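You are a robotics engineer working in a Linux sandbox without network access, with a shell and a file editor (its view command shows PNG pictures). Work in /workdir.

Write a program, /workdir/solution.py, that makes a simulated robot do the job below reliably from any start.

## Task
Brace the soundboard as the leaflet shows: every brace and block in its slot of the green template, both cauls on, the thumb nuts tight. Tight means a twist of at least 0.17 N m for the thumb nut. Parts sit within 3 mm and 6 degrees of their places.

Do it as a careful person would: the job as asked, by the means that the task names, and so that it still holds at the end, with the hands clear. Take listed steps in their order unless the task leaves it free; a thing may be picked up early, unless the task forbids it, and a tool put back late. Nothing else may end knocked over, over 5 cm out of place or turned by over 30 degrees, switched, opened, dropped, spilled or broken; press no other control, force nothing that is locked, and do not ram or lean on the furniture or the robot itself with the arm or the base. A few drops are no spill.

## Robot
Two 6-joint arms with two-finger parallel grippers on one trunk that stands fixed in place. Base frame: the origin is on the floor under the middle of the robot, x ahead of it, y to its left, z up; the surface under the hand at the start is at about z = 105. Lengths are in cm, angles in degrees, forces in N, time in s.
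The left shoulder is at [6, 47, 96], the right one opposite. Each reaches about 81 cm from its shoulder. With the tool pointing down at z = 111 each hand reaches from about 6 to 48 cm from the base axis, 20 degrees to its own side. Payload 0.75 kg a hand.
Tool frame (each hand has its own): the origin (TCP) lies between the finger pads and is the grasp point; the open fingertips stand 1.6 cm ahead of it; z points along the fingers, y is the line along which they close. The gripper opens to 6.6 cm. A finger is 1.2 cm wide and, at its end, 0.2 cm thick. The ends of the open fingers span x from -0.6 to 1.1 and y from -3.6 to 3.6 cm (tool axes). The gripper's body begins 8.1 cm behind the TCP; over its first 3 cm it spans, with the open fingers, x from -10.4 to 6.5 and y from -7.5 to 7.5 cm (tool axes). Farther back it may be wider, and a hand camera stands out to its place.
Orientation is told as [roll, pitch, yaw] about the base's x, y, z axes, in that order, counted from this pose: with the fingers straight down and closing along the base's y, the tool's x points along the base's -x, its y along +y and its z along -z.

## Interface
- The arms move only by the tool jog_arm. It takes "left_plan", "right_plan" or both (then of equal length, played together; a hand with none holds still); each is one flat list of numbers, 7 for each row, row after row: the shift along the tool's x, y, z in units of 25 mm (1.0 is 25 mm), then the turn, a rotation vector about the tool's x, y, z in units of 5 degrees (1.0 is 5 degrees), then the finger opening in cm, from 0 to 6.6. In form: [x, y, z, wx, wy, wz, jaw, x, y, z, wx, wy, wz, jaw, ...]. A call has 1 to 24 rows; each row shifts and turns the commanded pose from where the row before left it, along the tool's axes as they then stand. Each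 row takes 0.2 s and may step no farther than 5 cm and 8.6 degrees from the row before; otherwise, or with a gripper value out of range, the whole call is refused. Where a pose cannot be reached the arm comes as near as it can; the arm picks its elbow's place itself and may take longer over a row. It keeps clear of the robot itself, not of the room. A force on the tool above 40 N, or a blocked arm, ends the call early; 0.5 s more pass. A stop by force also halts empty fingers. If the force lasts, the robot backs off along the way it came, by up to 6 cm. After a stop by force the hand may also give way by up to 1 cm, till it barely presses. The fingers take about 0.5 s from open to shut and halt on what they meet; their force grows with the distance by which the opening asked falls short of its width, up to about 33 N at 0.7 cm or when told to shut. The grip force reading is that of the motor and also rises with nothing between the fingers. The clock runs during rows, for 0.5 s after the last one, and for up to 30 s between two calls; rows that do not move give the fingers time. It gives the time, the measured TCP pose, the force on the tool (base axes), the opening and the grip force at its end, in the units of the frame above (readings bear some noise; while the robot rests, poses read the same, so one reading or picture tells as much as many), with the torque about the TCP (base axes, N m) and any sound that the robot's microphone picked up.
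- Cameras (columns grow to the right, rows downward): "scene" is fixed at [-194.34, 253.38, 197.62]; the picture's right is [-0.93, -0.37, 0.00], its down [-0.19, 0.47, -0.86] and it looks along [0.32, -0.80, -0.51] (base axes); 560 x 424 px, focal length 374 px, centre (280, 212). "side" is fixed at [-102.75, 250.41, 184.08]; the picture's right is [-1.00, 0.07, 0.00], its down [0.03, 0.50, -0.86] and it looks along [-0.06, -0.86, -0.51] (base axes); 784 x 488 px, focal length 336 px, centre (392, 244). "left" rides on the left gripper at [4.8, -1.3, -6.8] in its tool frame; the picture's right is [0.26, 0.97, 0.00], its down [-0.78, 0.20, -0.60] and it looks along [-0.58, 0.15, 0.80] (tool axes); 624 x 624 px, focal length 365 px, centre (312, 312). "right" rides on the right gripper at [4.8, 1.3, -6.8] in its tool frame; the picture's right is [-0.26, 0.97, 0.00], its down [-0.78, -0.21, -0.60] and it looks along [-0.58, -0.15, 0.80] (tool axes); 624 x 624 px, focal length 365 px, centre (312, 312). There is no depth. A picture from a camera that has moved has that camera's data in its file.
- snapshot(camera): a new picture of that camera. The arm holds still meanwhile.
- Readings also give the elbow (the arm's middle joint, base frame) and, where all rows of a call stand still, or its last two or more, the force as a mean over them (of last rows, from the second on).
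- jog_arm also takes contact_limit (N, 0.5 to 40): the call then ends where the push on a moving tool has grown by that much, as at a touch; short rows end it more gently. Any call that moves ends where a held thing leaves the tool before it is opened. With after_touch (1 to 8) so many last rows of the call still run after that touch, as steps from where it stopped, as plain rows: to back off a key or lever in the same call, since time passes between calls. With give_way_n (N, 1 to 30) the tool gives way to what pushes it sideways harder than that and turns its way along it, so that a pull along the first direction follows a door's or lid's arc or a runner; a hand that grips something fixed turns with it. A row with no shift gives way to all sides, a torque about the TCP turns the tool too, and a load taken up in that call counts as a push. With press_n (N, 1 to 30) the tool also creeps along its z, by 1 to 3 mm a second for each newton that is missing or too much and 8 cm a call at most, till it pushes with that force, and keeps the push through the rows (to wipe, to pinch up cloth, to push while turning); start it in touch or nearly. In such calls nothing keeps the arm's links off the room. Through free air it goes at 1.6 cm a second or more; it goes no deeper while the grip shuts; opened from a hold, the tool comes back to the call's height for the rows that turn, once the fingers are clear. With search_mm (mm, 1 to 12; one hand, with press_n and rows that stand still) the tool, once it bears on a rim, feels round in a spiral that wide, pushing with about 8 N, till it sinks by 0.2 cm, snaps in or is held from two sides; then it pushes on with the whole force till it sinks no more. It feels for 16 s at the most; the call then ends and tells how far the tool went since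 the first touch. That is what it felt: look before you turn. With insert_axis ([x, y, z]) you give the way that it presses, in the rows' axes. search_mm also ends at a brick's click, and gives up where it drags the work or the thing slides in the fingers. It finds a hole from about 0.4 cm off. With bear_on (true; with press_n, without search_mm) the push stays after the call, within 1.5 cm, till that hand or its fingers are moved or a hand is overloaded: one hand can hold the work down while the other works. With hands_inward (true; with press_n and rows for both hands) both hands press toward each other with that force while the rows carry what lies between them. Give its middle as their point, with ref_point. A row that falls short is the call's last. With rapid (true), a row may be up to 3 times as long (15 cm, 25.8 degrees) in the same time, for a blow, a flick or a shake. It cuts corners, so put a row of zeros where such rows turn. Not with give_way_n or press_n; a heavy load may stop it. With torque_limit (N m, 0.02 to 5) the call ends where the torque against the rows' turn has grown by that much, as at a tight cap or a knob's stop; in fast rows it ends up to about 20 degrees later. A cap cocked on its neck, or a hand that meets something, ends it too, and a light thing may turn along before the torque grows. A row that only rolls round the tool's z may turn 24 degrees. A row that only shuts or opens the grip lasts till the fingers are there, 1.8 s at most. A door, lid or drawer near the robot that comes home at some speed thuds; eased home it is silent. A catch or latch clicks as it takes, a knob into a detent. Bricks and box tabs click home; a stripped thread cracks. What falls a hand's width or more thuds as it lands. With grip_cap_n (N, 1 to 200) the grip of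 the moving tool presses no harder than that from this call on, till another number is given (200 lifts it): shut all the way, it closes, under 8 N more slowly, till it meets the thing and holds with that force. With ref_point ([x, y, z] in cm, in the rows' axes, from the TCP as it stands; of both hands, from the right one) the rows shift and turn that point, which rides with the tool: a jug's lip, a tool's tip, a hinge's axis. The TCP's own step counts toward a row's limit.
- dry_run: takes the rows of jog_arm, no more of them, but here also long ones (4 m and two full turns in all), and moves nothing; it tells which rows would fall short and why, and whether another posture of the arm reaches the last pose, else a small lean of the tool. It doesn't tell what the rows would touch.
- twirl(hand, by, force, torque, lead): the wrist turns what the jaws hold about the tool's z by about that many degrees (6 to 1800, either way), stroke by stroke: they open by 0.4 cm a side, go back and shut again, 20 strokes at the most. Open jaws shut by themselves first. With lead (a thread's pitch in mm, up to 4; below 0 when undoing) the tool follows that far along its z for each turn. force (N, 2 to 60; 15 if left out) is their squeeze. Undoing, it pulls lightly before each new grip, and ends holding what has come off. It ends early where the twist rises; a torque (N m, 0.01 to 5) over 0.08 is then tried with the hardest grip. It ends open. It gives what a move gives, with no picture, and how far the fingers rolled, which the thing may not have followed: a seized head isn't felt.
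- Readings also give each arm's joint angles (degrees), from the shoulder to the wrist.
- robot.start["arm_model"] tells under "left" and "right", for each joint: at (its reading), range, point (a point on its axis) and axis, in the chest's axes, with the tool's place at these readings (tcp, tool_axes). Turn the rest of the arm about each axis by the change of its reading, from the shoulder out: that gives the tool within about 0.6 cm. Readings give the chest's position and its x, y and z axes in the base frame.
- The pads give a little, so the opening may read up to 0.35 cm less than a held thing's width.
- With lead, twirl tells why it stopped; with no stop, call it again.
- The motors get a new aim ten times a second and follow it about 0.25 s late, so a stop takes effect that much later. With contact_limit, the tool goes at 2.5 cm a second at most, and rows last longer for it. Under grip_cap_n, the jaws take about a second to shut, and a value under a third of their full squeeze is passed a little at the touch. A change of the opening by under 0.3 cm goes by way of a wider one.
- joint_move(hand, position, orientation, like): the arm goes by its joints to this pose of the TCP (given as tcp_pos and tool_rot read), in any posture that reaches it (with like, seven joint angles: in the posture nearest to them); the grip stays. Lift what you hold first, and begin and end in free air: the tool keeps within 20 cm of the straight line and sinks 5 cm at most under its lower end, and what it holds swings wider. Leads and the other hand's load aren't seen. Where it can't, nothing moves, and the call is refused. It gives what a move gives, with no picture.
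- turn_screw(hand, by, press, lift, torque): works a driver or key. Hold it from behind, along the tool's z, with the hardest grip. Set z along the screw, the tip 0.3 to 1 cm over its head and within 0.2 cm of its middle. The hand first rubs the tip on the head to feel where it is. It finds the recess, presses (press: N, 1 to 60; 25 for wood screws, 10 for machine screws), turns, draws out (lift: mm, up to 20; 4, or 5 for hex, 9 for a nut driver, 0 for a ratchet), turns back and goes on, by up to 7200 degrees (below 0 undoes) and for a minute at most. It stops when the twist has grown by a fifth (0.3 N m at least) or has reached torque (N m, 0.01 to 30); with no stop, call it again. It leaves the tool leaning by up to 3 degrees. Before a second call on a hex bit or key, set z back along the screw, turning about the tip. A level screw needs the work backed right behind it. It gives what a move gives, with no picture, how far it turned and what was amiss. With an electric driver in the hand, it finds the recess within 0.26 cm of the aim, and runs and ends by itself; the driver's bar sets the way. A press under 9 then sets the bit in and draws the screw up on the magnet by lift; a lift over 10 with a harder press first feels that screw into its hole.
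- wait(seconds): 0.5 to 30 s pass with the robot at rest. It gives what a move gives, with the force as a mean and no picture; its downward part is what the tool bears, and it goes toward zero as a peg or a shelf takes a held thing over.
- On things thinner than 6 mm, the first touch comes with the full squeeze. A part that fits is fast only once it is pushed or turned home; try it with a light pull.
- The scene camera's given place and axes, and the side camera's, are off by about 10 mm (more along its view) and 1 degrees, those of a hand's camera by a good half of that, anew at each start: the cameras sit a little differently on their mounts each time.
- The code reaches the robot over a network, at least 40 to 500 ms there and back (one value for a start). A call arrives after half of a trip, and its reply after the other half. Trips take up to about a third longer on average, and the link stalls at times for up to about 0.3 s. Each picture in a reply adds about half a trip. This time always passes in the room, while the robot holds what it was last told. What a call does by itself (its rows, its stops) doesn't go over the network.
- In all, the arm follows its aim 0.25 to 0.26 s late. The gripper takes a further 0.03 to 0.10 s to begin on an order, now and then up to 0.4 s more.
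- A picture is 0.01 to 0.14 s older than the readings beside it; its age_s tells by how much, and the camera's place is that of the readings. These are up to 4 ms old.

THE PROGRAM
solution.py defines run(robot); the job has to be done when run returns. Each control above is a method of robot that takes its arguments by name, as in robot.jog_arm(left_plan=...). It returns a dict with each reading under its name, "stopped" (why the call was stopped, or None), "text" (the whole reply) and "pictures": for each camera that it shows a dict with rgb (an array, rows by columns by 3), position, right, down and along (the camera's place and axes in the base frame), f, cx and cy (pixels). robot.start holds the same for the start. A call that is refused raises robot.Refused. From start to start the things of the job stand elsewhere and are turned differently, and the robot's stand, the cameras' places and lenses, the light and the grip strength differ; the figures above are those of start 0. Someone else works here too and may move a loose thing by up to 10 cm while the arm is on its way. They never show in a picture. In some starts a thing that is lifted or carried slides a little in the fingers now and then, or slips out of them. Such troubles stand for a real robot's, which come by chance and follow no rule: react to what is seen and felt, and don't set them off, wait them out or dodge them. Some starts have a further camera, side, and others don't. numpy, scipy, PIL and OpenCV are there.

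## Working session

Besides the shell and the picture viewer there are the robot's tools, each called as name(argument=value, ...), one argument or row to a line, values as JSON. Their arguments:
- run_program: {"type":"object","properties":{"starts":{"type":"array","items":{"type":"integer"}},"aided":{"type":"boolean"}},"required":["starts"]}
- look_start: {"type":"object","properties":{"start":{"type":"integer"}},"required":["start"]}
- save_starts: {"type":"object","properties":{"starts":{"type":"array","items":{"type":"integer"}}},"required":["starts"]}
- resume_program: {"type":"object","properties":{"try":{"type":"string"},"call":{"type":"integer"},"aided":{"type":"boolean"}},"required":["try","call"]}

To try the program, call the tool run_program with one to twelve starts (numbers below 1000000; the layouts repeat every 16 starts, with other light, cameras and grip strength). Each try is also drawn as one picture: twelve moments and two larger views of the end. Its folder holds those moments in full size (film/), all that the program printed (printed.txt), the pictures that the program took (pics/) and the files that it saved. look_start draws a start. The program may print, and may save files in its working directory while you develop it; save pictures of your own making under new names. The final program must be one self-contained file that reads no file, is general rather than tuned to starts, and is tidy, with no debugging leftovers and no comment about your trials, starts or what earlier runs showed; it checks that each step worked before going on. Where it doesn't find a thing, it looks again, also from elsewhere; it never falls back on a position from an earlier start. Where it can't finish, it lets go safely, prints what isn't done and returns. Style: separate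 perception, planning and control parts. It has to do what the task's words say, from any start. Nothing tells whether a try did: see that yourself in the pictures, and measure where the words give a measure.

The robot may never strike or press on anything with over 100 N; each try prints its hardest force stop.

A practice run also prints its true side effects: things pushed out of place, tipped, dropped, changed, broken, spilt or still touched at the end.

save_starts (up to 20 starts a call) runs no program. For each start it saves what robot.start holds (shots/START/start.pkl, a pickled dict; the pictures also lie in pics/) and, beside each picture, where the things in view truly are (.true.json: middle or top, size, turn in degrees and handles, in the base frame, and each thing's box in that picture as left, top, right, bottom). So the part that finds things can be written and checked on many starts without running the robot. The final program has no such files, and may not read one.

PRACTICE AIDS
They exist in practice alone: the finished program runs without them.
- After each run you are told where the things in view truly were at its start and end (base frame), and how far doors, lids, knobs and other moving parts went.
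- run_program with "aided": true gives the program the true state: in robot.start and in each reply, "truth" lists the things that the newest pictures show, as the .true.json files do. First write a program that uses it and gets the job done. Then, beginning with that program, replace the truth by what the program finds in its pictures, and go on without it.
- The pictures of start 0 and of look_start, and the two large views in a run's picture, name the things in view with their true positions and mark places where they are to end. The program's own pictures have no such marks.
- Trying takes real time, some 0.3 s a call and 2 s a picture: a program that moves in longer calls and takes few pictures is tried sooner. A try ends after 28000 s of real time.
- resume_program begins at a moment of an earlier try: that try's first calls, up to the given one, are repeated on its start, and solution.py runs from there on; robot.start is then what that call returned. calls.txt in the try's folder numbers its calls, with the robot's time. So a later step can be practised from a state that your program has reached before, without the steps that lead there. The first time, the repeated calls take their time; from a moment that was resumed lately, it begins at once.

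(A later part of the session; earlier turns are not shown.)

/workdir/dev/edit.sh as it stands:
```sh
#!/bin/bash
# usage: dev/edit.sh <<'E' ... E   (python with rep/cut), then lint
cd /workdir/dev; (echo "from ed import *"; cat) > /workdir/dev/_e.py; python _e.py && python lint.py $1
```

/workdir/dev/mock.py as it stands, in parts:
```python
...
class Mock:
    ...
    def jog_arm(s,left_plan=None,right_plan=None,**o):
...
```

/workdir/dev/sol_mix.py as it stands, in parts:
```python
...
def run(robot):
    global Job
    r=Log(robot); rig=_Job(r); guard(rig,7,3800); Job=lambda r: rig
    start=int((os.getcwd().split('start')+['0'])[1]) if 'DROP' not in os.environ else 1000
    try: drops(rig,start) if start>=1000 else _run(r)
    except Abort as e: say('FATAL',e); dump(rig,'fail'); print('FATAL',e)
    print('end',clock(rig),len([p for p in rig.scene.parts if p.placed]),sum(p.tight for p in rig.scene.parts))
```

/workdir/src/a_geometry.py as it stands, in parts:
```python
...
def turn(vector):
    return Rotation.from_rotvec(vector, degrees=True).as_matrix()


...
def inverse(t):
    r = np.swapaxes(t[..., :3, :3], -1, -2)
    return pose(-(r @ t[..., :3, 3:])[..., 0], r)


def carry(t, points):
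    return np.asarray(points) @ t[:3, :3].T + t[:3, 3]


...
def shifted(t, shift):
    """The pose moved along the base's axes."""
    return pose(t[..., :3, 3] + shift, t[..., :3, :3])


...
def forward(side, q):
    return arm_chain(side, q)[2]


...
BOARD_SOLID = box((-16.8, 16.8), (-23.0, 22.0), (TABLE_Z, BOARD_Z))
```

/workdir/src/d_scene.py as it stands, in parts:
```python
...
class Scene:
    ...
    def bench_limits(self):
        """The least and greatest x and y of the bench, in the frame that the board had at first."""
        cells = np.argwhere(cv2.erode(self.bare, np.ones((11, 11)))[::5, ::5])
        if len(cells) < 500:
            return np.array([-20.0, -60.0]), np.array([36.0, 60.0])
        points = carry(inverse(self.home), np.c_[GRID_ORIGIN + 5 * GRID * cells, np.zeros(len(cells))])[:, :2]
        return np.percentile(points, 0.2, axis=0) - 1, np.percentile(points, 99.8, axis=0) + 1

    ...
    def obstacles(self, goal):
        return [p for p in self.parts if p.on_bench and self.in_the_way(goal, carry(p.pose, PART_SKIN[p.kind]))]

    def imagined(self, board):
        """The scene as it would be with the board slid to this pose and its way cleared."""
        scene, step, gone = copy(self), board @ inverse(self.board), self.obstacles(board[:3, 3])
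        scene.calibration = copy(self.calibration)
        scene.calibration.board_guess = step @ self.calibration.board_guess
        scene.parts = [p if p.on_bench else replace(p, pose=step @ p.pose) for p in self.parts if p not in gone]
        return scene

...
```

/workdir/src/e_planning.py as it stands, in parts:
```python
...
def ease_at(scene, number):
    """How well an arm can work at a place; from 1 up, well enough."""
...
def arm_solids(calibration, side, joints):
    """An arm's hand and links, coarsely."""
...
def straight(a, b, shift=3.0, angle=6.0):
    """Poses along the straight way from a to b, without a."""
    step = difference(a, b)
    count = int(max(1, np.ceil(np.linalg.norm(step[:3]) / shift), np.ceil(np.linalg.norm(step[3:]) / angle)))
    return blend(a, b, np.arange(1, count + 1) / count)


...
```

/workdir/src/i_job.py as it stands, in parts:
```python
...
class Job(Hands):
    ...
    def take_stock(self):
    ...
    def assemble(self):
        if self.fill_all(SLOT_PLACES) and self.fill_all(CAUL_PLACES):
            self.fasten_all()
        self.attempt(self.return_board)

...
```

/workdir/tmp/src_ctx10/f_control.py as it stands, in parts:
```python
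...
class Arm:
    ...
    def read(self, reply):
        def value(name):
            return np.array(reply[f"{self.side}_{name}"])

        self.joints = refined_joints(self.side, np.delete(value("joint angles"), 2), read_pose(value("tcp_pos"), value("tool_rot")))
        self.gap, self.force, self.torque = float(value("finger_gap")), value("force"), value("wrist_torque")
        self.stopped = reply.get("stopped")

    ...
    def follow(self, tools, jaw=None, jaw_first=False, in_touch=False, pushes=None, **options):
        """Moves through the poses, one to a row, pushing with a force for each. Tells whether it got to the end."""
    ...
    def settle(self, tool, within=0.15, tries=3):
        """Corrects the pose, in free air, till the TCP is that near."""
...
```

```bash
cd /workdir && dev/edit.sh <<'E'
cut('e','''    best = ease_at(scene, number), None
    if best[0] >= 1:''','''def arm_solids(''','''    best = ease_at(scene, number), None
    if best[0] >= 1:
        return None
    low, high = scene.bench_limits()
    berths = []
    for distance in np.r_[-60:0:3, 3:61:3]:
        board = shifted(scene.board, distance * scene.home[:3, 1])
        sideways = carry(inverse(scene.home) @ board, BOARD_SOLID.corners)[:, 1]
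        if sideways.min() > low[1] + 3 and sideways.max() < high[1] - 1:
            berths.append((abs(distance) + sum(8 + p.kind.size[0] for p in scene.obstacles(board[:3, 3])), board))
    for effort, board in sorted(berths, key=lambda berth: berth[0]):
        ease = ease_at(scene.imagined(board), number)
        best = max(best, (ease / (1 + effort / 100), board[:3, 3]), key=lambda option: option[0])
        if ease > 1.2:
            break
    return best[1]


''')
E
sed -n '/^def plan_berth/,/^def arm_solids/p' src/e_planning.py | tail -12; cat dev/build.py | head -60; cat src/a_geometry.py
```

```text
ok
        sideways = carry(inverse(scene.home) @ board, BOARD_SOLID.corners)[:, 1]
        if sideways.min() > low[1] + 3 and sideways.max() < high[1] - 1:
            berths.append((abs(distance) + sum(8 + p.kind.size[0] for p in scene.obstacles(board[:3, 3])), board))
    for effort, board in sorted(berths, key=lambda berth: berth[0]):
        ease = ease_at(scene.imagined(board), number)
        best = max(best, (ease / (1 + effort / 100), board[:3, 3]), key=lambda option: option[0])
        if ease > 1.2:
            break
    return best[1]


def arm_solids(calibration, side, joints):
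"""concatenates src/*.py into one file without the say()/dump() statements: python dev/build.py OUT"""
import ast,glob,sys,builtins
text=''.join(open(f).read() for f in sorted(glob.glob('/workdir/src/*.py')))
drop=set()
for n in ast.walk(ast.parse(text)):
    if isinstance(n,ast.Expr) and isinstance(n.value,ast.Call) and getattr(n.value.func,'id','') in('say','dump'):
        drop|=set(range(n.lineno-1,n.end_lineno))
out='\n'.join(l for i,l in enumerate(text.split('\n')) if i not in drop)
tree=ast.parse(out); open(sys.argv[1],'w').write(out)
stores={n.id for n in ast.walk(tree) if isinstance(n,ast.Name) and isinstance(n.ctx,ast.Store)}
defs={n.name for n in ast.walk(tree) if isinstance(n,(ast.FunctionDef,ast.ClassDef))}
other={n.arg for n in ast.walk(tree) if isinstance(n,ast.arg)}|{(a.asname or a.name) for n in ast.walk(tree) if isinstance(n,(ast.Import,ast.ImportFrom)) for a in n.names}|{n.name for n in ast.walk(tree) if isinstance(n,ast.ExceptHandler)}
loads={n.id for n in ast.walk(tree) if isinstance(n,ast.Name) and isinstance(n.ctx,ast.Load)}; attrs={n.attr for n in ast.walk(tree) if isinstance(n,ast.Attribute)}
print('undefined',loads-stores-defs-other-set(dir(builtins)))
print('unused',(defs|{t.id for n in tree.body if isinstance(n,ast.Assign) for x in n.targets for t in ast.walk(x) if isinstance(t,ast.Name)})-loads-attrs-{'run','__init__'})
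for f in ast.walk(tree):
    if isinstance(f,ast.FunctionDef):
        S={n.id for n in ast.walk(f) if isinstance(n,ast.Name) and isinstance(n.ctx,ast.Store)}|{a.arg for a in f.args.args}
        u=S-{n.id for n in ast.walk(f) if isinstance(n,ast.Name) and isinstance(n.ctx,ast.Load)}-{'_','self'}
        if u: print(' unused in',f.name,u)
print(len(out.split('\n')),'lines; longest',max(map(len,out.split('\n'))))
"""Braces a guitar soundboard with two arms.

The program has five parts: geometry (shapes and kinematics), perception (what the hand cameras
show), planning (grasps and paths), control (moving the arms) and the job itself.
Lengths are in cm and angles in degrees. Poses are 4 x 4 matrices in the base frame.
"""
import itertools
from copy import copy
from dataclasses import dataclass, replace

import cv2
import numpy as np
from scipy.interpolate import CubicSpline
from scipy.ndimage import binary_closing, label, map_coordinates
from scipy.spatial import ConvexHull
from scipy.spatial.transform import Rotation

# ======================================================================================
# Geometry: poses, solids, the board, the parts and the arms
# ======================================================================================

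SIDES = ("left", "right")
SIGN = {"left": 1, "right": -1}
UP = np.array([0.0, 0.0, 1.0])


def other(side):
    return "right" if side == "left" else "left"


def unit(v):
    return v / np.maximum(np.linalg.norm(v, axis=-1, keepdims=True), 1e-12)


def rot(axis, angle):
    """Rotation matrices about a coordinate axis, for one angle or an array of them."""
    a = np.radians(angle)
    i, j = (axis + 1) % 3, (axis + 2) % 3
    m = np.zeros(np.shape(a) + (3, 3))
    m[..., axis, axis] = 1
    m[..., i, i] = m[..., j, j] = np.cos(a)
    m[..., j, i] = np.sin(a)
    m[..., i, j] = -np.sin(a)
    return m


def turn(vector):
    return Rotation.from_rotvec(vector, degrees=True).as_matrix()


def turn_vector(matrix):
    return Rotation.from_matrix(matrix).as_rotvec(degrees=True)


def pose(position=(0, 0, 0), rotation=np.eye(3)):
    t = np.zeros(np.broadcast_shapes(np.shape(position)[:-1], np.shape(rotation)[:-2]) + (4, 4))
    t[..., :3, :3], t[..., :3, 3], t[..., 3, 3] = rotation, position, 1
    return t


def flat_pose(x, y, z, yaw):
    return pose((x, y, z), rot(2, yaw))


def inverse(t):
    r = np.swapaxes(t[..., :3, :3], -1, -2)
    return pose(-(r @ t[..., :3, 3:])[..., 0], r)


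def carry(t, points):
    return np.asarray(points) @ t[:3, :3].T + t[:3, 3]


def carry_all(poses, points):
    return points @ np.swapaxes(poses[..., :3, :3], -1, -2) + poses[..., None, :3, 3]


def shifted(t, shift):
    """The pose moved along the base's axes."""
    return pose(t[..., :3, 3] + shift, t[..., :3, :3])


def nudged(t, step):
    """The pose shifted by step[:3] and turned by step[3:], in its own axes."""
    return t @ pose(step[..., :3], turn(step[..., 3:]))


def difference(a, b):
    """The step that nudges pose a onto pose b."""
    d = inverse(a) @ b
    return np.concatenate([d[..., :3, 3], turn_vector(d[..., :3, :3])], axis=-1)


def blend(a, b, share):
    share = np.asarray(share, float)[..., None]
    return nudged(a, share * difference(a, b))


def turned_about(t, point, angles):
    """The pose turned clockwise about the vertical through a point."""
    return pose(point, rot(2, -np.asarray(angles))) @ shifted(t, -point)


def yaw_of(t):
    return np.degrees(np.arctan2(t[1, 0], t[0, 0]))


def tilt_of(t):
    return np.degrees(np.arccos(np.clip(t[2, 2], -1, 1)))


def laid_flat(t, height):
    return flat_pose(*t[:2, 3], height, yaw_of(t))


class Solid:
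    """A convex body, given by its corners."""

    def __init__(self, corners, planes=None):
        self.corners = np.asarray(corners, float)
        self.planes = np.unique(ConvexHull(self.corners).equations.round(6), axis=0) if planes is None else planes

    def moved(self, t):
        normals = self.planes[:, :3] @ t[:3, :3].T
        return Solid(carry(t, self.corners), np.c_[normals, self.planes[:, 3] - normals @ t[:3, 3]])

    def clearance(self, points):
        """A lower bound of each point's distance; negative inside."""
        return (points @ self.planes[:, :3].T + self.planes[:, 3]).max(axis=-1)

    def hides(self, eye, points, margin=0.0):
        """Which points lie behind the body, widened by a margin that leaves the eye outside it."""
        start = self.planes[:, :3] @ eye + self.planes[:, 3]
        start -= min(margin, start.max() - 0.2)
        rate = (points - eye) @ self.planes[:, :3].T
        rate[np.abs(rate) < 1e-9] = 1e-9
        at = -start / rate
        enter = np.where(rate < 0, at, 0).max(axis=-1)
        leave = np.where(rate > 0, at, 1).min(axis=-1)
        return np.maximum(enter, 0) < np.minimum(leave, 1)


def box(x, y, z):
    return Solid(list(itertools.product(x, y, z)))


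def cylinder(radius, bottom, top, centre=(0, 0), facets=24):
    a = np.linspace(0, 2 * np.pi, facets, endpoint=False)
    return Solid([(centre[0] + radius * np.cos(b), centre[1] + radius * np.sin(b), z) for b in a for z in (bottom, top)])


def skin(solid, spacing):
    """Points spread over a convex body's surface."""
    points = [solid.corners]
    for a, b, c in solid.corners[ConvexHull(solid.corners).simplices]:
        n = int(np.ceil(max(np.linalg.norm(a - b), np.linalg.norm(a - c), np.linalg.norm(b - c)) / spacing * 2))
        points.append([(i * a + j * b + (n - i - j) * c) / n for i in range(n + 1) for j in range(n + 1 - i)])
    points = np.vstack(points)
    return points[np.unique(np.round(points / spacing), axis=0, return_index=True)[1]]


# --- The arms ---------------------------------------------------------------------------

CHEST = np.array([0.0, 0.0, 96.0])
TOOL_DOWN = np.diag([-1.0, 1.0, -1.0])
FLANGE = np.array([[0.0, 0, 1], [0, 1, 0], [-1, 0, 0]])
UPPER_ARM = np.array([6.0, 0.0, 30.0])
FOREARM, HAND = 30.0, 20.0
JOINT_LOW = np.array([-175.0, -104, 13, -175, -105, -175])
JOINT_HIGH = np.array([175.0, 70, 178, 175, 126, 175])
PAD_X, TIP_Z = 0.315, 1.6


def shoulder(side):
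    return np.array([6.0, 47.0 * SIGN[side], 96.0])


def arm_chain(side, q):
    """Elbow, wrist and tool pose for joint angles q (..., 6)."""
    s = SIGN[side]
    upper = rot(2, -s * q[..., 0]) @ rot(1, q[..., 1])
    elbow = shoulder(side) + upper @ UPPER_ARM
    fore = upper @ rot(1, q[..., 2] - 90)
    wrist = elbow + FOREARM * fore[..., 0]
    hand = fore @ rot(0, -s * q[..., 3]) @ rot(1, q[..., 4]) @ rot(0, -s * q[..., 5])
    return elbow, wrist, pose(wrist + HAND * hand[..., 0], hand @ FLANGE)


def forward(side, q):
    return arm_chain(side, q)[2]


def backward(side, t):
    """Joint angles for tool poses, and how much farther the wrist could still reach."""
    s = SIGN[side]
    wrist = t[..., :3, 3] - HAND * t[..., :3, 2] - shoulder(side)
    upper, crook = np.linalg.norm(UPPER_ARM), np.arctan2(UPPER_ARM[0], UPPER_ARM[2])
    distance = np.linalg.norm(wrist, axis=-1)
    bend = np.arccos(np.clip((distance ** 2 - upper ** 2 - FOREARM ** 2) / (2 * upper * FOREARM), -1, 1))
    lean = (np.arctan2(np.hypot(wrist[..., 0], wrist[..., 1]), wrist[..., 2])
            - np.arctan2(FOREARM * np.sin(bend), upper + FOREARM * np.cos(bend)))
    heading = np.arctan2(wrist[..., 1], wrist[..., 0])
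    fore = rot(2, np.degrees(heading)) @ rot(1, np.degrees(lean + bend) - 90)
    m = np.swapaxes(fore, -1, -2) @ t[..., :3, :3] @ FLANGE.T
    q = [-s * heading, lean - crook, bend + crook, -s * np.arctan2(m[..., 1, 0], -m[..., 2, 0]),
         np.arccos(np.clip(m[..., 0, 0], -1, 1)), -s * np.arctan2(m[..., 0, 1], m[..., 0, 2])]
    return np.degrees(np.stack(q, axis=-1)), upper + FOREARM - distance


def jacobian(side, q):
    """How the tool moves (shift, turn; its own axes) for one degree of each joint."""
    return difference(forward(side, q), forward(side, q + 0.01 * np.eye(6))).T / 0.01


def tool_pose(position, yaw=0.0, lean=0.0, roll=0.0):
    """Fingers down, then leaning outward along the yaw direction."""
    return pose(position, rot(2, yaw) @ rot(1, -np.asarray(lean)) @ rot(0, roll) @ TOOL_DOWN)


def camera_mount(side):
    s = SIGN[side]
    axes = np.array([[0.2568 * s, 0.9665, 0], [-0.7749, 0.2060 * s, -0.5975], [-0.5776, 0.1532 * s, 0.8019]])
    return pose((4.775, -1.275 * s, -6.76), Rotation.from_matrix(axes.T).as_matrix())


FINGER_WEDGE = Solid([(0.805, 0, 1.6), (-0.175, 0, 1.6), (0.805, 0.177, 1.6), (-0.175, 0.177, 1.6),
                      (1.45, 0.5, -3.4), (-1.93, 0.5, -3.4), (1.83, 2.38, -3.4), (-1.93, 2.38, -3.4)])
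FINGER_ROOT = Solid([(x, y, z) for y in (0.5, 3.0) for x, z in
                     ((1.8, -3.3), (3.0, -4.2), (3.6, -5.5), (3.6, -8.2), (-3.2, -8.2), (-1.95, -3.3))])


def finger_solids(gap, shape=FINGER_WEDGE):
    """Both fingers in the tool's axes."""
    return [shape.moved(pose((0, s * gap / 2, 0), np.diag([1.0, s, 1.0]))) for s in (1, -1)]


# --- The board and the parts ---------------------------------------------------------------

TABLE_Z, BOARD_Z, FLOOR_Z, TEMPLATE_Z = 80.0, 82.0, 82.35, 82.7
SLOT_DEPTH = TEMPLATE_Z - FLOOR_Z
COLLAR_Z, STUD_TOP_Z = 83.92, 86.5
STUDS = [(-13.8, -2.0), (13.8, -2.0), (-13.8, -14.2), (13.8, -14.2)]
SOUND_HOLE = (0.0, -9.0, 3.58)
OUTLINE_RADII = [20.28, 20.32, 20.40, 20.53, 20.68, 20.79, 20.81, 20.71, 20.45, 20.08, 19.57, 18.96, 18.23,
                 17.41, 16.53, 15.59, 14.63, 13.66, 12.80, 12.12, 11.65, 11.42, 11.41, 11.66, 12.27, 13.47,
                 15.29, 17.15, 18.65, 19.77, 20.57, 21.08, 21.33, 21.42, 21.40, 21.34, 21.30]
SLOT_PLAY = (0.16, 0.10)


@dataclass(eq=False)
class Kind:
    """A kind of part. Its own frame lies in the middle of its foot, x along its length, towards its notch."""
    name: str
    family: str
    size: tuple
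    count: int = 1
    notch: float = 0.0

    def __post_init__(self):
        length, width, height = self.size
        self.slim = self.family in ("brace", "caul")
        self.profile = [(-length / 2, height), (length / 2, height)]
        if self.family == "brace":
            flat = length / 2 - min(3.5, 0.22 * length)
            self.profile = [(-length / 2, 0.6 * height), (-flat, height), (flat, height), (length / 2, 0.6 * height)]
        section = self.profile + [(length / 2, 0), (-length / 2, 0)]
        self.solid = Solid([(x, y, z) for y in (-width / 2, width / 2) for x, z in section])
        if self.family == "nut":
            self.solid = Solid(np.vstack([cylinder(*c).corners for c in ((0.7, 0, height), (1.22, 0.55, 1.3), (1.15, 1, height))]))


LOWER_CROSS = Kind("lower cross brace", "brace", (27.5, 0.9, 1.6), notch=3.25)
UPPER_CROSS = Kind("upper cross brace", "brace", (25.5, 0.9, 1.6), notch=2.25)
SHOULDER_BAR = Kind("shoulder bar", "brace", (18.5, 0.9, 1.6))
LONG_TONE_BAR = Kind("long tone bar", "brace", (15.0, 0.8, 1.3))
SHORT_TONE_BAR = Kind("short tone bar", "brace", (12.0, 0.8, 1.3))
FINGER_BRACE = Kind("finger brace", "brace", (6.2, 0.8, 1.3), 2)
SHORT_BRACE = Kind("short brace", "brace", (4.2, 0.8, 1.3), 4)
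NECK_BLOCK = Kind("neck block", "block", (5.5, 3.0, 6.0))
TAIL_BLOCK = Kind("tail block", "block", (5.0, 1.8, 6.5))
CAUL = Kind("caul", "caul", (31.0, 2.2, 1.4), 2)
NUT = Kind("thumb nut", "nut", (2.5, 2.5, 1.4), 4)
KINDS = [LOWER_CROSS, UPPER_CROSS, SHOULDER_BAR, LONG_TONE_BAR, SHORT_TONE_BAR, FINGER_BRACE, SHORT_BRACE,
         NECK_BLOCK, TAIL_BLOCK, CAUL, NUT]
PART_SKIN = {kind: skin(kind.solid, 1.0) for kind in KINDS}

# The slots in the board's frame: kind, x, y and direction.
SLOTS = [(LOWER_CROSS, -2.298, 0.298, -45), (UPPER_CROSS, 1.591, -0.409, -135),
         (LONG_TONE_BAR, -1.39, 8.795, -21), (SHORT_TONE_BAR, 2.205, 12.29, -21), (SHOULDER_BAR, 0, -14.2, 0),
         (FINGER_BRACE, 6.364, -2, -45), (FINGER_BRACE, -6.364, -2, 45),
         (SHORT_BRACE, 9.19, 2.243, -45), (SHORT_BRACE, -9.19, 2.243, 45),
         (SHORT_BRACE, 5, -11, 90), (SHORT_BRACE, -5, -11, 90),
         (NECK_BLOCK, 0, -18.3, 0), (TAIL_BLOCK, 0, 17.9, 0)]

# Every place that takes a part, in the leaflet's order: the slots, then the cauls, then the nuts.
PLACES = ([(kind, flat_pose(x, y, FLOOR_Z, yaw)) for kind, x, y, yaw in SLOTS]
          + [(CAUL, flat_pose(0, y, COLLAR_Z, 0)) for _, y in STUDS[::2]]
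          + [(NUT, flat_pose(x, y, COLLAR_Z + CAUL.size[2], 0)) for x, y in STUDS])


NUT_RUN, NUT_TURN = 0.53, 2180.0    # how far a nut sinks, and about how far it turns, from the top of its thread to the caul


def nut_place(number, turned):
    return shifted(PLACES[number][1], UP * NUT_RUN * np.clip(1 - turned / NUT_TURN, 0, 1))


def template_outline(step=1.5):
    """Points on the template's outer edge, and their outward normals."""
    radius = CubicSpline(np.linspace(0, 180, len(OUTLINE_RADII)), OUTLINE_RADII, bc_type="clamped")

    def at(a):
        return np.c_[np.sin(np.radians(a)), np.cos(np.radians(a))] * radius(np.abs(a))[:, None]

    a = np.arange(-180 + step / 2, 180, step)
    along = unit(at(a + 0.01) - at(a - 0.01))
    return at(a), np.c_[-along[:, 1], along[:, 0]]


def template_edges():
    """Points on every edge of the template, normals that point into the green, and slot numbers."""
    points, normals = template_outline(1.0)
    spokes = rot(2, np.arange(0, 360, 5))[:, :2, 0]
    points, normals = [points, SOUND_HOLE[:2] + SOUND_HOLE[2] * spokes], [-normals, spokes]
    owner = [np.full(len(points[0]) + len(spokes), -1)]
    for number, (kind, x, y, yaw) in enumerate(SLOTS):
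        play = SLOT_PLAY[::-1] if kind.family == "block" else SLOT_PLAY
        half = (np.array(kind.size[:2]) + play) / 2
        for axis, s in itertools.product((0, 1), (1, -1)):
            span = half[1 - axis] - 0.25
            local = np.zeros((max(3, int(span / 0.2)), 2))
            local[:, axis], local[:, 1 - axis] = s * half[axis], np.linspace(-span, span, len(local))
            world = local @ rot(2, yaw)[:2, :2].T + (x, y)
            world = world[np.linalg.norm(world - (0, -2), axis=1) > 1.2]
            points.append(world)
            normals.append(np.tile(s * rot(2, yaw)[:2, axis], (len(world), 1)))
            owner.append(np.full(len(world), number))
    return np.vstack(points), np.vstack(normals), np.concatenate(owner)


def beyond_template(points):
    """How far points, given in the board's frame, lie outside the template's outline."""
    bearing = np.degrees(np.abs(np.arctan2(points[..., 0], points[..., 1])))
    return np.linalg.norm(points[..., :2], axis=-1) - np.interp(bearing, np.linspace(0, 180, len(OUTLINE_RADII)), OUTLINE_RADII)


def beyond_board(points):
    return BOARD_SOLID.clearance(points * (1, 1, 0) + UP * (TABLE_Z + BOARD_Z) / 2)


def on_green(points):
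    """Which points, given in the board's frame, lie over the template and not over one of its openings."""
    flat = points[..., :2]
    green = (beyond_template(points) < 0) & (np.linalg.norm(flat - SOUND_HOLE[:2], axis=-1) > SOUND_HOLE[2])
    for kind, x, y, yaw in SLOTS:
        green &= (np.abs((flat - (x, y)) @ rot(2, yaw)[:2, :2]) > np.array(kind.size[:2]) / 2 + 0.08).any(axis=-1)
    return green


STUD_SOLIDS = [s for c in STUDS for s in (cylinder(0.75, BOARD_Z, COLLAR_Z, c, 8), cylinder(0.3, COLLAR_Z, STUD_TOP_Z, c, 8))]
FOOT_X, FOOT_Y = 13.6, 19.5
BOARD_SOLID = box((-16.8, 16.8), (-23.0, 22.0), (TABLE_Z, BOARD_Z))
```

```bash
cd /workdir && dev/edit.sh <<'E'
rep('h','''        arm.settle(shifted(tool, rise * 0.7), 0.25, 1)
        for tries in (2, 1, 1, 3):
            arm.follow([shifted(tool, rise * 0.7)] * (tries != 2) + list(straight(shifted(tool, rise * 0.7), tool, 0.8)))
            arm.settle(tool, 0.15 if tries == 2 else 0.25, tries)
''','''        above = shifted(tool, 0.7 * rise)
        arm.settle(above, 0.25, 1)
        for count, (tolerance, corrections) in enumerate(DESCENTS):
            arm.follow([above] * bool(count) + list(straight(above, tool, 0.8)))
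            arm.settle(tool, tolerance, corrections)
''')
rep('i','''                trouble = setback
''','''                print("Setback:", setback)
                trouble = setback
''')
E
cat src/f_control.py; sed -n 1,195p src/e_planning.py
```

```text
UNDEFINED DESCENTS shut_on
ok


# ======================================================================================
# Control: moving an arm whose joints sag and stick
# ======================================================================================

STIFFNESS = np.radians([43.0, 265, 227, 10.4, 37, 10.4])     # of the joints, in N m for a degree


class Setback(Exception):
    """A step didn't work; the caller looks again and retries."""


class Lost(Setback):
    """A part isn't where it was thought to be."""

    def __init__(self, part):
        super().__init__(f"the {part.kind.name} isn't where it was")
        self.part = part


def read_pose(position, angles):
    roll, pitch, yaw = angles
    return pose(position, rot(2, yaw) @ rot(1, pitch) @ rot(0, roll) @ TOOL_DOWN)


def pose_angles(t):
    return Rotation.from_matrix(t[:3, :3] @ TOOL_DOWN).as_euler("xyz", degrees=True).tolist()


def refined_joints(side, joints, tool):
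    """The coarse joint readings, corrected to give the finely read pose."""
    weight = np.array([1 / 0.01] * 3 + [1 / 0.06] * 3)
    slope = jacobian(side, joints) * weight[:, None]
    miss = difference(forward(side, joints), tool) * weight
    return joints + np.linalg.solve(slope.T @ slope + np.eye(6) / 0.3 ** 2, slope.T @ miss)


class Arm:
    """One arm, moved through true tool poses.

    A joint rests behind its command by an amount that depends on the way it last turned; each command is led by that.
    """

    def __init__(self, robot, side, calibration):
        self.robot, self.side, self.calibration = robot, side, calibration
        self.read(robot.start)
        self.command = forward(side, self.joints)
        self.command_known = False
        self.aim = self.joints
        self.rising = np.zeros(6, bool)
        self.trim = np.zeros(6)
        self.jaw = 6.6
        self.stopped = None

    def read(self, reply):
        def value(name):
            return np.array(reply[f"{self.side}_{name}"])

        self.joints = refined_joints(self.side, np.delete(value("joint angles"), 2), read_pose(value("tcp_pos"), value("tool_rot")))
        self.gap, self.force, self.torque = float(value("finger_gap")), value("force"), value("wrist_torque")
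        self.stopped = reply.get("stopped")

    @property
    def tool(self):
        return self.calibration.tool(self.side, self.joints)

    def lag(self, joints):
        """By how much each joint comes to rest above its command."""
        _, wrist, tool = arm_chain(self.side, joints)
        outward = (wrist - shoulder(self.side)) * (1, 1, 0)
        reach, overhang = np.linalg.norm(outward), unit(outward) @ tool[:3, 2]
        rising = np.array([-0.17, 0.3, 0.02 + 0.5 * overhang, -0.13, -0.22, -0.17])
        falling = np.array([0.1, 0.3 + 0.034 * reach, 0.82 + 0.75 * overhang, 0.17, 0.12, 0.13])
        return np.where(self.rising, rising, falling) + self.trim

    def strain(self, joints, force):
        """How far the joints' commands must lie beyond their places for the fingertips to push with this force."""
        force = force @ self.calibration.tool(self.side, joints)[:3, :3]
        work = np.r_[force, np.radians(np.cross((PAD_X, 0, TIP_Z), force))] @ jacobian(self.side, joints)
        return np.degrees(work / 100) / STIFFNESS

    def follow(self, tools, jaw=None, jaw_first=False, in_touch=False, pushes=None, **options):
        """Moves through the poses, one to a row, pushing with a force for each. Tells whether it got to the end."""
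        self.jaw = self.jaw if jaw is None else jaw
        self.aim = self.aim if in_touch else self.joints
        commands = [self.command] if jaw_first else []
        for n, joints in enumerate(self.calibration.joints_for(self.side, np.array(tools))[0]):
            if pushes is not None:
                joints = joints + self.strain(joints, pushes[n])
            change = joints - self.aim
            self.rising = np.where(np.abs(change) > 0.01, change > 0, self.rising)
            self.aim = joints
            commands.append(forward(self.side, np.clip(joints - self.lag(joints), JOINT_LOW + 1, JOINT_HIGH - (1, 0.3, 1, 1, 2, 1))))
        return self.send(commands, **options)

    def send(self, commands, **options):
        """Plays the commanded poses, in as many calls as it takes."""
        commands = list(commands)
        while commands:
            rows = []
            while commands and len(rows) < 24:
                steps = straight(self.command, commands[0], 4.9, 25.0 if options.get("rapid") else 8.5)
                step = difference(self.command, steps[0])
                rows.append([*(step[:3] / 2.5), *(step[3:] / 5), self.jaw])
                self.command = steps[0]
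                commands = commands[len(steps) == 1:]
            reply = self.robot.jog_arm(**{f"{self.side}_plan": np.ravel(rows).tolist()}, **options)
            self.read(reply)
            if self.stopped or "out of reach" in reply["text"]:
                self.aim, self.command, self.command_known = self.joints, forward(self.side, self.joints), False
            if self.stopped:
                return False
        return True

    def set_jaw(self, jaw, **options):
        self.jaw = jaw
        return self.send([self.command], **options)

    def anchor(self):
        """Makes the commanded pose known again. The hand has to be in free air."""
        astray = np.abs(self.joints - self.lag(self.joints) - backward(self.side, self.command)[0]) > (1, 2.2, 1.8, 1, 1, 1)
        if astray.any() or not self.command_known:
            command = forward(self.side, self.joints - self.lag(self.joints))
            try:
                self.read(self.robot.joint_move(hand=self.side, position=command[:3, 3].tolist(),
                                                orientation=pose_angles(command), like=np.insert(self.joints, 2, 0).tolist()))
                self.command, self.command_known = command, True
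            except self.robot.Refused:
                self.command_known = False

    def relax(self, down=0.0):
        """Takes all push but so much downward out of the command, so that the hand stays put when it lets go."""
        leads = []
        for rising in (True, False):
            self.rising = np.full(6, rising)
            leads.append(self.lag(self.joints))
        self.aim = self.joints
        return self.send([forward(self.side, self.joints - np.mean(leads, axis=0) + self.strain(self.joints, -down * UP))])

    def learn_lag(self, share):
        self.trim += share * np.clip(self.joints - self.aim, -0.5, 0.5)

    def settle(self, tool, within=0.15, tries=3):
        """Corrects the pose, in free air, till the TCP is that near."""
        for _ in range(tries):
            miss = difference(self.tool, tool)
            if np.linalg.norm(miss[:3]) < within and np.linalg.norm(miss[3:]) < 4 * within:
                break
            self.learn_lag(0.5)
            self.follow([tool])

    def snapshot(self):
        picture = self.robot.snapshot(camera=self.side)["pictures"][self.side]
        axes = Rotation.from_matrix(np.array([picture["right"], picture["down"], picture["along"]]).T).as_matrix()
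        tool = pose(np.array(picture["position"]), axes) @ inverse(camera_mount(self.side))
        self.joints = refined_joints(self.side, self.joints, tool)
        return View(self.side, picture, self.joints, self.gap)


# ======================================================================================
# Planning: grasps, viewpoints and routes
# ======================================================================================

HAND_SOLIDS = [box((-3.3, 3.6), (-7.5, 7.5), (-13, -8.1)), box((3.0, 6.5), (-3.3, 3.3), (-10.5, -6.6)),
               box((-10.4, -3), (-4, 4), (-14, -8.1)), box((-4, 4), (-4, 4), (-24, -13))]
LEAST_SPARE, WORKING_SPARE, STROKE_SPARE = 0.8, 1.1, 1.6
GOOD_STROKE = 11        # poses, 5 degrees apart
CARRY_COST = 3.0
NUT_GAP, NUT_OPENING = 2.38, 4.0
ARM_STIFFNESS = 7.0     # upward, in N for a cm
MARGIN_LOW, MARGIN_HIGH = np.array([5, 5, 3, 5, 5, 10]), np.array([5, 0.5, 5, 5, 4, 10])
WEDGE_SKIN = np.vstack([skin(FINGER_WEDGE, 0.45), skin(FINGER_ROOT, 1.5)])
BODY_SKIN = np.vstack([skin(s, 1.8) for s in HAND_SOLIDS])


def finger_skin(gap):
    return np.vstack([(WEDGE_SKIN + (0, gap / 2, 0)) * (1, s, 1) for s in (1, -1)])


def in_range(joints):
    return ((joints > JOINT_LOW + MARGIN_LOW) & (joints < JOINT_HIGH - MARGIN_HIGH)).all(axis=-1)


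def spare_reach(calibration, side, tools):
    """How much farther the wrist could reach at these poses; below zero where they are out of range."""
    joints, spare = calibration.joints_for(side, tools)
    return np.where(in_range(joints), spare, -1.0)


def hand_is_clear(relief, tool, gaps, margin=0.1):
    """Whether the fingers, at each of these openings, and the hand's body touch nothing."""
    return (all(relief.headroom(carry(tool, finger_skin(gap)), relief.close) > margin for gap in gaps)
            and relief.headroom(carry(tool, BODY_SKIN), relief.wide) > 0.3)


@dataclass(eq=False)
class Grasp:
    """The tool's pose in the part's frame before and after the fingers shut, and the part's width between them.

    The two differ where the hand comes in aslant, to reach farther, and the fingers turn the part square.
    """
    tool: np.ndarray
    held: np.ndarray
    width: float
    opening: float
    slant: float
    cost: float


def pinch(point, yaw, lean, roll=0.0):
    """The tool pose that puts the middle of the fingertips on a point."""
    tool = pose(rotation=rot(2, yaw) @ rot(0, roll)) @ tool_pose((0, 0, 0), 0, lean)
    return shifted(tool, np.asarray(point) - carry(tool, (PAD_X, 0, TIP_Z)))


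def nut_pinch(yaw, lean):
    return pose(rotation=rot(2, yaw)) @ pinch((0, 0, 1.05), 0, lean) @ pose((0, 0, 0.5))


def grasps_of(kind):
    length, width, _ = kind.size
    if kind is NUT:
        return [Grasp(nut_pinch(yaw, lean), nut_pinch(yaw, lean), width, width + 1.2, 0, (lean / 30) ** 2)
                for yaw in range(0, 360, 15) for lean in range(0, 61, 5)]
    rolls = {"brace": (0, -12, 12, -22, 22, -30, 30, -36, 36), "block": (0, -12, 12, -22, 22), "caul": (0,)}[kind.family]
    if kind.family == "block":
        spots = [(0, foot, yaw) for foot in (1.1, 2.6, 4.4) for yaw in (0, 90, 180, 270)]
        spots += [(u, 4.4, yaw) for u, yaw in ((-1.2, 0), (1.2, 180))]
    else:
        offsets = [u for u in np.arange(-9, 9.1, 1.5) if abs(u) <= 0.3 * length - 1 or not u]
        spots = [(u, 0.4 if kind is CAUL else 0.68, yaw) for u in offsets for yaw in (0, 180)
                 if not kind.notch or abs(u - kind.notch) > 1.9]
    first_touch = kind.notch if kind is UPPER_CROSS else 0
    grasps = []
    slants = [(roll, 0) for roll in rolls] + [(0, twist) for twist in (-12, 12, -22, 22) if kind.family == "block"]
    for (u, foot, yaw), lean, (roll, twist) in itertools.product(spots, range(-25, 76, 5), slants):
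        if lean > 55 + 4 * foot or (roll and (lean < 0 or lean % 10 or np.hypot(lean, roll) > 56)) or (twist and lean < 45):
            continue
        span = length if yaw % 180 else width
        point = (u, 0, foot + 0.49 * abs(np.sin(np.radians(lean))) + 0.004 * abs(roll))
        cost = ((lean / (30 if lean > 0 else 15)) ** 2 + ((u - first_touch) / 4) ** 2 + 0.7 * bool(yaw % 180) + 0.4 * foot
                + (2 + ((roll + twist) / 15) ** 2) * bool(roll + twist))
        opening = min(span + 1.2 + 0.07 * abs(twist), 6.6)
        grasps.append(Grasp(pinch(point, yaw + twist, lean, roll), pinch(point, yaw, lean), span, opening, roll + twist, cost))
    return grasps


GRASPS = {kind: grasps_of(kind) for kind in KINDS}
COLLAR_GRASPS = [Grasp(pinch((0, 0, 0.86 + 0.5 * np.sin(np.radians(lean))), yaw, lean), None, 1.5, 3.2, 0, (lean / 30) ** 2)
                 for yaw in range(-90, 91, 15) for lean in range(0, 46, 5)]
END_GRASPS = [Grasp(tool, tool, LOWER_CROSS.size[1], LOWER_CROSS.size[1] + 1.2, 0, (lean / 30) ** 2)
              for u, yaw, lean in itertools.product((-12, -10.5), (0, 180), range(0, 56, 5))
              for tool in [pinch((u, 0, 0.62 + 0.49 * np.sin(np.radians(lean))), yaw, lean)]]


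def ways_to_lie(number):
    """The poses, in the board's frame, in which a part is right in this place."""
    kind, place = PLACES[number]
    return place @ pose(rotation=rot(2, np.arange(0, 360, 360 if kind.notch else 15 if kind is NUT else 180)))


def posture_costs(calibration, side, tools):
    """How awkward it is to work at these poses; infinite where they are out of reach."""
    joints, spare = calibration.joints_for(side, tools)
    costs = 2.0 / np.maximum(spare, 0.1) + (joints[..., 5] / 150) ** 4 + (joints[..., 3] / 70) ** 2
    return np.where((spare > WORKING_SPARE) & in_range(joints), costs, np.inf)


def places_on_bench(scene, relief, kind):
    """Free places on the bench where a part can be set down to be taken anew."""
    low, high = scene.bench_limits()
    places = np.array(list(itertools.product(np.arange(low[0] + 6, 16, 6), np.arange(low[1] + 8, high[1] - 6, 6), [TABLE_Z],
                                             range(0, 360 if kind.notch else 180, 30))))
    poses = scene.home @ pose(places[:, :3], rot(2, places[:, 3]))
    points = carry_all(poses, PART_SKIN[kind])
    free = (relief.wide[grid_cells(points)].max(axis=1) < TABLE_Z + 0.1) & (scene.bare[grid_cells(points)].mean(axis=1) > 0.8)
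    return poses[free & (carry_all(inverse(scene.home), points)[..., :2] > low + 3).all(axis=(1, 2))]


def places_on_template(scene, relief, kind):
    """Free places on the template, which both arms reach, where a part stands firmly."""
    places = np.array(list(itertools.product(np.arange(-12, 12.1, 1.5), np.arange(-18, 18.1, 1.5), [TEMPLATE_Z],
                                             range(0, 360 if kind.notch else 180, 15))))
    local = pose(places[:, :3], rot(2, places[:, 3]))
    length, width, _ = kind.size
    feet = np.array([[(x * length * along, y * (width / 2 + out), 0) for along in np.linspace(0.2, 0.45, 6) for out in (-0.15, 0.2)]
                     for x, y in itertools.product((1, -1), repeat=2)])
    green = on_green(carry_all(local[:, None], feet)).reshape(len(local), 4, 6, 2).all(axis=3)
    poses = scene.board @ local[(green.mean(axis=2) > 0.4).all(axis=1)]
    poses = poses[relief.snug[grid_cells(carry_all(poses, PART_SKIN[kind]))].max(axis=1, initial=0) < TEMPLATE_Z + 0.1]
    return poses[np.random.default_rng(0).permutation(len(poses))[:200]]


@dataclass
class Carry:
    """One arm takes a part with this grasp and sets it down at this pose."""
    side: str
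    grasp: Grasp
    goal: np.ndarray


def plan_carries(scene, part, goals, shunned=(), busy=None):
    """The easiest series of up to three carries that brings a part to one of the goals, and its cost.

    The shunned grasps, pairs of side and grasp, are avoided for the first carry. The busy arm doesn't make the last.
    """
    relief = scene.relief(part)
    direct = search_carries(scene, relief, part, goals, np.zeros((0, 4, 4)), shunned, busy)
    if direct[1] < 2 * CARRY_COST + 2:
        return direct
    rests = np.concatenate([places_on_bench(scene, relief, part.kind), places_on_template(scene, relief, part.kind)])
    return min(direct, search_carries(scene, relief, part, goals, rests, shunned, busy), key=lambda plan: plan[1])


def search_carries(scene, relief, part, goals, rests, shunned, busy):
    grasps = GRASPS[part.kind]
    nodes = np.concatenate([[part.pose], goals, rests])
    first_rest = 1 + len(goals)
    square = np.flatnonzero([not g.slant for g in grasps])
    tools, helds, own = (np.array([getattr(g, name) for g in grasps]) for name in ("tool", "held", "cost"))
    shapes, shape_of = np.unique(helds.round(6), axis=0, return_inverse=True)
    put = np.array([posture_costs(scene.calibration, side, nodes[:, None] @ shapes)[:, shape_of.ravel()] for side in SIDES])
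    take = np.full_like(put, np.inf)
    take[:, first_rest:, square] = put[:, first_rest:, square]
    take[:, 0] = [posture_costs(scene.calibration, side, part.pose @ tools) for side in SIDES]
    take += own + CARRY_COST
    put[:, 0] = np.inf
    put[:, 1:first_rest] += np.where([bool(g.slant) for g in grasps], np.inf, 0)
    put[[side == busy for side in SIDES], 1:first_rest] = np.inf
    for side, grasp in shunned:
        take[SIDES.index(side), 0] += [3 * (g is grasp) for g in grasps]
    checked = set()
    for _ in range(300):
        cost, path = cheapest_path(take, put, first_rest)
        if path is None:
            break
        blocked = False
        for s, g, start, end in path:
            for table, node, tool in ((take, start, grasps[g].tool), (put, end, grasps[g].held)):
                if (id(table), node, g) not in checked:
                    checked.add((id(table), node, g))
                    if not hand_is_clear(relief, nodes[node] @ tool, (grasps[g].width + 0.4, grasps[g].opening)):
                        table[:, node, g], blocked = np.inf, True
        if not blocked:
            return [Carry(SIDES[s], grasps[g], nodes[end]) for s, g, _, end in path], cost
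    return None, np.inf


def cheapest_path(take, put, first_rest):
    """From node 0 to a goal, given the costs (side, node, grasp) of taking and putting. Steps are (side, grasp, from, to)."""
    reached = np.r_[0.0, np.full(take.shape[1] - 1, np.inf)]
    layers, best = [], (np.inf, None)
```

```bash
cd /workdir && dev/edit.sh <<'E'
rep('h','''IN_PADS = (0, 2, 4)
LEDGES = {''','''IN_PADS = (0, 2, 4)          # the freedoms in which a part can slide between the fingers
# How near the fingers have to come to a grasp, and with how many corrections, at each try.
DESCENTS = ((0.15, 2), (0.25, 1), (0.25, 1), (0.25, 3))
# How far above its place a part first meets something, where that isn't the rim of a slot.
LEDGES = {''')
rep('h','''SWAYS = {"brace"''','''# Ways to sway a part till it finds its place, to press it home and to work one notch into the other, tried in turn.
SWAYS = {"brace"''')
rep('f','''            reply = self.robot.jog_arm(**{f"{self.side}_plan": np.ravel(rows).tolist()}, **options)
            self.read(reply)
            if self.stopped or "out of reach" in reply["text"]:
                self.aim, self.command, self.command_known = self.joints, forward(self.side, self.joints), False
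''','''            try:
                reply = self.robot.jog_arm(**{f"{self.side}_plan": np.ravel(rows).tolist()}, **options)
                self.read(reply)
            except self.robot.Refused as refusal:
                self.stopped = f"a move was refused: {refusal}"
            if self.stopped or "out of reach" in reply["text"]:
                self.aim, self.command, self.command_known = self.joints, forward(self.side, self.joints), False
''')
rep('i','''            except (Setback, ValueError, cv2.error) as setback:''','''            except FAULTS as setback:''')
rep('i','''MOST_STAGES = 30
''','''MOST_STAGES = 30            # of one move of the board
FAULTS = (Setback, ValueError, LookupError, cv2.error)      # the last three come from a picture that can't be made sense of
''')
rep('i','''    except Setback as setback:
        print("Stopped:", setback)''','''    except FAULTS as setback:
        print("Stopped:", setback)''')
rep('i','''    except Setback as setback:
        print("The hands''','''    except FAULTS as setback:
        print("The hands''')
rep('i','''    def take_stock(self):
''','''    def take_stock(self):
        """Finds the board and all the parts."""
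''')
rep('i','''    def assemble(self):
''','''    def assemble(self):
        """Fills the slots, puts the cauls on and tightens the nuts. The board goes back in any case."""
''')
E
cat dev/explib.py | head -40; cat dev/core.py
```

```text
ok
import numpy as np, pickle, time
from kin import *
class Log:
    def __init__(s,robot):
        s.n=0; s.r=robot; s.Refused=robot.Refused; s.start=robot.start; s.last=robot.start; s.f=open('log.pkl','wb'); s.put('start',{},robot.start); s.t0=time.time()
    def put(s,n,k,a):
        b=dict(a); b.pop('text',None) if n=='snapshot' else None
        b['pictures']={c:{x:y for x,y in p.items() if x!='rgb'} for c,p in a.get('pictures',{}).items()}
        pickle.dump((n,k,b),s.f); s.f.flush()
    def __getattr__(s,n):
        def f(**k):
            s.n+=1; a=getattr(s.r,n)(**k); s.put(n,k,a)
            if 'clock' in a: s.last=a
            if n=='snapshot': s.truth=a.get('truth') or []
            return a
        return f
class Arm:
    def __init__(s,robot,side):
        s.r=robot; s.side=side; s.jaw=6.6; s.sync()
    def get(s,k): return s.r.last[s.side+'_'+k]
    def sync(s): s.p=np.array(s.get('tcp_pos')); s.R=rpy(s.get('tool_rot'))
    def rows(s,p,R,jaw=None,step=2.5,ang=6):
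        if jaw is not None: s.jaw=jaw
        rv=Rot.from_matrix(s.R.T@R).as_rotvec(degrees=True)
        n=int(max(1,np.ceil(np.linalg.norm(p-s.p)/step),np.ceil(np.linalg.norm(rv)/ang)))
        d=(p-s.p)/n; out=[]
        for i in range(n):
            out.append(list(s.R.T@d/2.5)+list(rv/n/5)+[s.jaw])
            s.R=s.R@Rot.from_rotvec(rv/n,degrees=True).as_matrix(); s.p=s.p+d
        return out
    def go(s,p,r,jaw=None,step=2.5,ang=6,hold=0,quiet=False,**k):
        R=rpy(r) if np.shape(r)==(3,) else r
        p=np.array(p,float)
        if ik(s.side,p,R) is None: print('UNREACHABLE',p,r)
        rows=s.rows(p,R,jaw,step,ang)+[[0]*6+[s.jaw]]*hold
        while rows:
            a=s.r.jog_arm(**{s.side+'_plan':[float(x) for r_ in rows[:24] for x in r_]},**k); rows=rows[24:]
            if a['stopped']: break
        if not quiet: print('GO',s.side,p.round(2),to_rpy(R).round(1),'->',s.get('tcp_pos'),s.get('tool_rot'),'F',s.get('force'),'q',s.get('joint angles'),'gap',s.get('finger_gap'),s.get('grasp_force'),a['stopped'],a['clock'])
        return a
import glob as _g
for _f in sorted(_g.glob('/workdir/src/*.py')): exec(compile(open(_f).read(),_f,'exec'))
np.set_printoptions(precision=2,suppress=True,linewidth=170)
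```

```bash
cd /workdir && sed -i 's/guard(rig,7,3800)/guard(rig,14,3900)/' dev/sol_mix.py && cp dev/sol_mix.py solution.py && (OMP_NUM_THREADS=1 timeout 500 python dev/mock.py 6 slip4 move7 > tmp/m1.txt 2>&1 &) ; OMP_NUM_THREADS=1 timeout 500 python dev/mock.py 1 2>&1 | tail -4 | cut -c1-250; cat tmp/m1.txt | tail -5 | cut -c1-250
```

```text
The soundboard is braced.
end 2756.3 19 4
mock 1 130s real clock 2756 unplaced [] nuts [2200, 2201, 2198, 2201] board [-3.2 -0.4] []
Setback: the held thing left the tool
Setback: the short tone bar isn't where it was
The soundboard is braced.
end 2028.5 19 4
mock 6 118s real clock 2029 unplaced [] nuts [2202, 2201, 2199, 2201] board [-2.8 -0.9] []
```

run_program(
  starts=[97,105,106,110,111,96,98],
)

```text
start 97: the program ran to its end; ended at 3328 s after 1785 calls; force stops 0; side effects: none; picture: runs/039_start97/film.png
truly, at the start (base frame, cm): lower cross brace middle [45.7, 27.1, 80.8], turned 87.0 degrees; upper cross brace middle [73.7, 35.7, 80.8], turned -6.0 degrees; long tone bar middle [79.4, 56.4, 80.6], turned -169.0 degrees; short tone bar middle [74.9, 43.8, 80.6], turned 21.0 degrees; shoulder bar middle [56.6, 45.2, 80.8], turned 10.0 degrees; finger brace middle [64.0, 59.3, 80.6], turned -122.0 degrees; short brace middle [50.5, -46.9, 80.6], turned -62.0 degrees; finger brace middle [51.8, 49.4, 80.6], turned -4.0 degrees; neck block middle [62.5, -43.0, 83.0], turned 109.0 degrees; tail block middle [52.8, -34.8, 83.2], turned -85.0 degrees; walnut caul middle [65.6, -19.4, 80.7], turned 0.0 degrees; walnut caul middle [64.1, -24.7, 80.7], turned 4.0 degrees; thumb nut middle [75.7, -41.5, 80.7], turned 153.0 degrees; thumb nut middle [61.3, -36.7, 80.7], turned -109.0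 degrees; thumb nut middle [57.1, -30.1, 80.7], turned -11.0 degrees; thumb nut middle [79.4, -31.7, 80.7], turned -173.0 degrees
truly, at the end (base frame, cm): lower cross brace middle [62.4, 11.5, 83.1], turned -42.0 degrees; upper cross brace middle [66.3, 11.0, 83.1], turned -132.0 degrees; long tone bar middle [62.8, 20.1, 82.9], turned 162.0 degrees; short tone bar middle [66.2, 23.7, 82.9], turned -18.0 degrees; shoulder bar middle [65.3, -2.8, 83.1], turned 3.0 degrees; finger brace middle [71.1, 9.7, 82.9], turned 138.0 degrees; short brace middle [55.4, 13.1, 82.9], turned 48.0 degrees; short brace middle [70.2, 0.7, 82.9], turned 93.0 degrees; finger brace middle [58.4, 9.0, 82.9], turned -132.0 degrees; short brace middle [73.7, 14.1, 82.9], turned -42.0 degrees; neck block middle [65.6, -6.9, 85.3], turned -87.0 degrees; tail block middle [63.7, 29.1, 85.5], turned 94.0 degrees; walnut caul middle [65.3, -2.8, 84.6], turned 3.0 degrees; walnut caul middle [64.6, 9.4, 84.6], turned 3.0 degrees; thumb nut middle [78.5, 10.1, 86.0], turned 178.0 degrees; thumb nut middle [51.6, -3.6, 86.0], turned -31.0 degrees
Setback: the upper cross brace isn't where it was
Setback: stopped in row 9 (left hand): the held thing left the tool; the commanded pose is now the measured one
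Setback: the board isn't to be seen
Setback: the board isn't to be seen
Setback: the board isn't to be seen
Setback: the board isn't to be seen
The soundboard is braced.
end 3328.2 19 4

start 105: the program ran to its end; ended at 3258 s after 1973 calls; force stops 60, the hardest at 40 N; side effects: none; picture: runs/039_start105/film.png
truly, at the start (base frame, cm): lower cross brace middle [48.7, 33.9, 80.8], turned 0.0 degrees; upper cross brace middle [56.0, 58.0, 80.8], turned -29.0 degrees; long tone bar middle [40.1, 46.1, 80.6], turned -1.0 degrees; short tone bar middle [41.0, 57.0, 80.6], turned -90.0 degrees; shoulder bar middle [46.9, 41.9, 80.8], turned -8.0 degrees; finger brace middle [64.1, 38.4, 80.6], turned 163.0 degrees; short brace middle [64.5, 47.7, 80.6], turned -78.0 degrees; short brace middle [39.8, -41.8, 80.6], turned -13.0 degrees; finger brace middle [34.2, 50.9, 80.6], turned -162.0 degrees; short brace middle [70.3, 45.1, 80.6], turned 58.0 degrees; short brace middle [58.8, -48.1, 80.6], turned -151.0 degrees; neck block middle [40.0, -35.6, 83.0], turned -94.0 degrees; tail block middle [56.7, -34.2, 83.2], turned 152.0 degrees; walnut caul middle [48.2, -20.4, 80.7], turned -3.0 degrees; walnut caul middle [44.6, -26.5, 80.7], turned 5.0 degrees; thumb nut middle [34.4, -40.8, 80.7], turned 177.0 degrees
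truly, at the end (base frame, cm): lower cross brace middle [40.1, 10.0, 83.0], turned -45.0 degrees; upper cross brace middle [44.0, 9.2, 83.0], turned -135.0 degrees; long tone bar middle [41.0, 18.5, 82.8], turned -21.0 degrees; short tone bar middle [44.6, 22.0, 82.9], turned 159.0 degrees; shoulder bar middle [42.4, -4.6, 83.0], turned 0.0 degrees; finger brace middle [36.1, 7.7, 82.8], turned 45.0 degrees; short brace middle [51.6, 11.9, 82.9], turned -45.0 degrees; short brace middle [33.3, 11.9, 82.8], turned 45.0 degrees; finger brace middle [48.8, 7.6, 82.9], turned 135.0 degrees; short brace middle [37.4, -1.3, 82.8], turned -90.0 degrees; short brace middle [47.4, -1.3, 82.9], turned 90.0 degrees; neck block middle [42.4, -8.6, 85.2], turned -90.0 degrees; tail block middle [42.4, 27.4, 85.4], turned -90.0 degrees; walnut caul middle [42.4, 7.5, 84.5], turned 0.0 degrees; walnut caul middle [42.3, -4.7, 84.5], turned 0.0 degrees; thumb nut middle [28.7, 7.6, 85.8], turned 139.0 degrees
Setback: the long tone bar isn't where it was
Setback: the board isn't to be seen
Setback: the board isn't to be seen
Not done: the board isn't back in its place
end 3257.5 19 4

start 106: the simulator could not run this start; take another

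start 110: the simulator could not run this start; take another

start 111: the simulator could not run this start; take another

start 96: the simulator could not run this start; take another

start 98: the simulator could not run this start; take another
```

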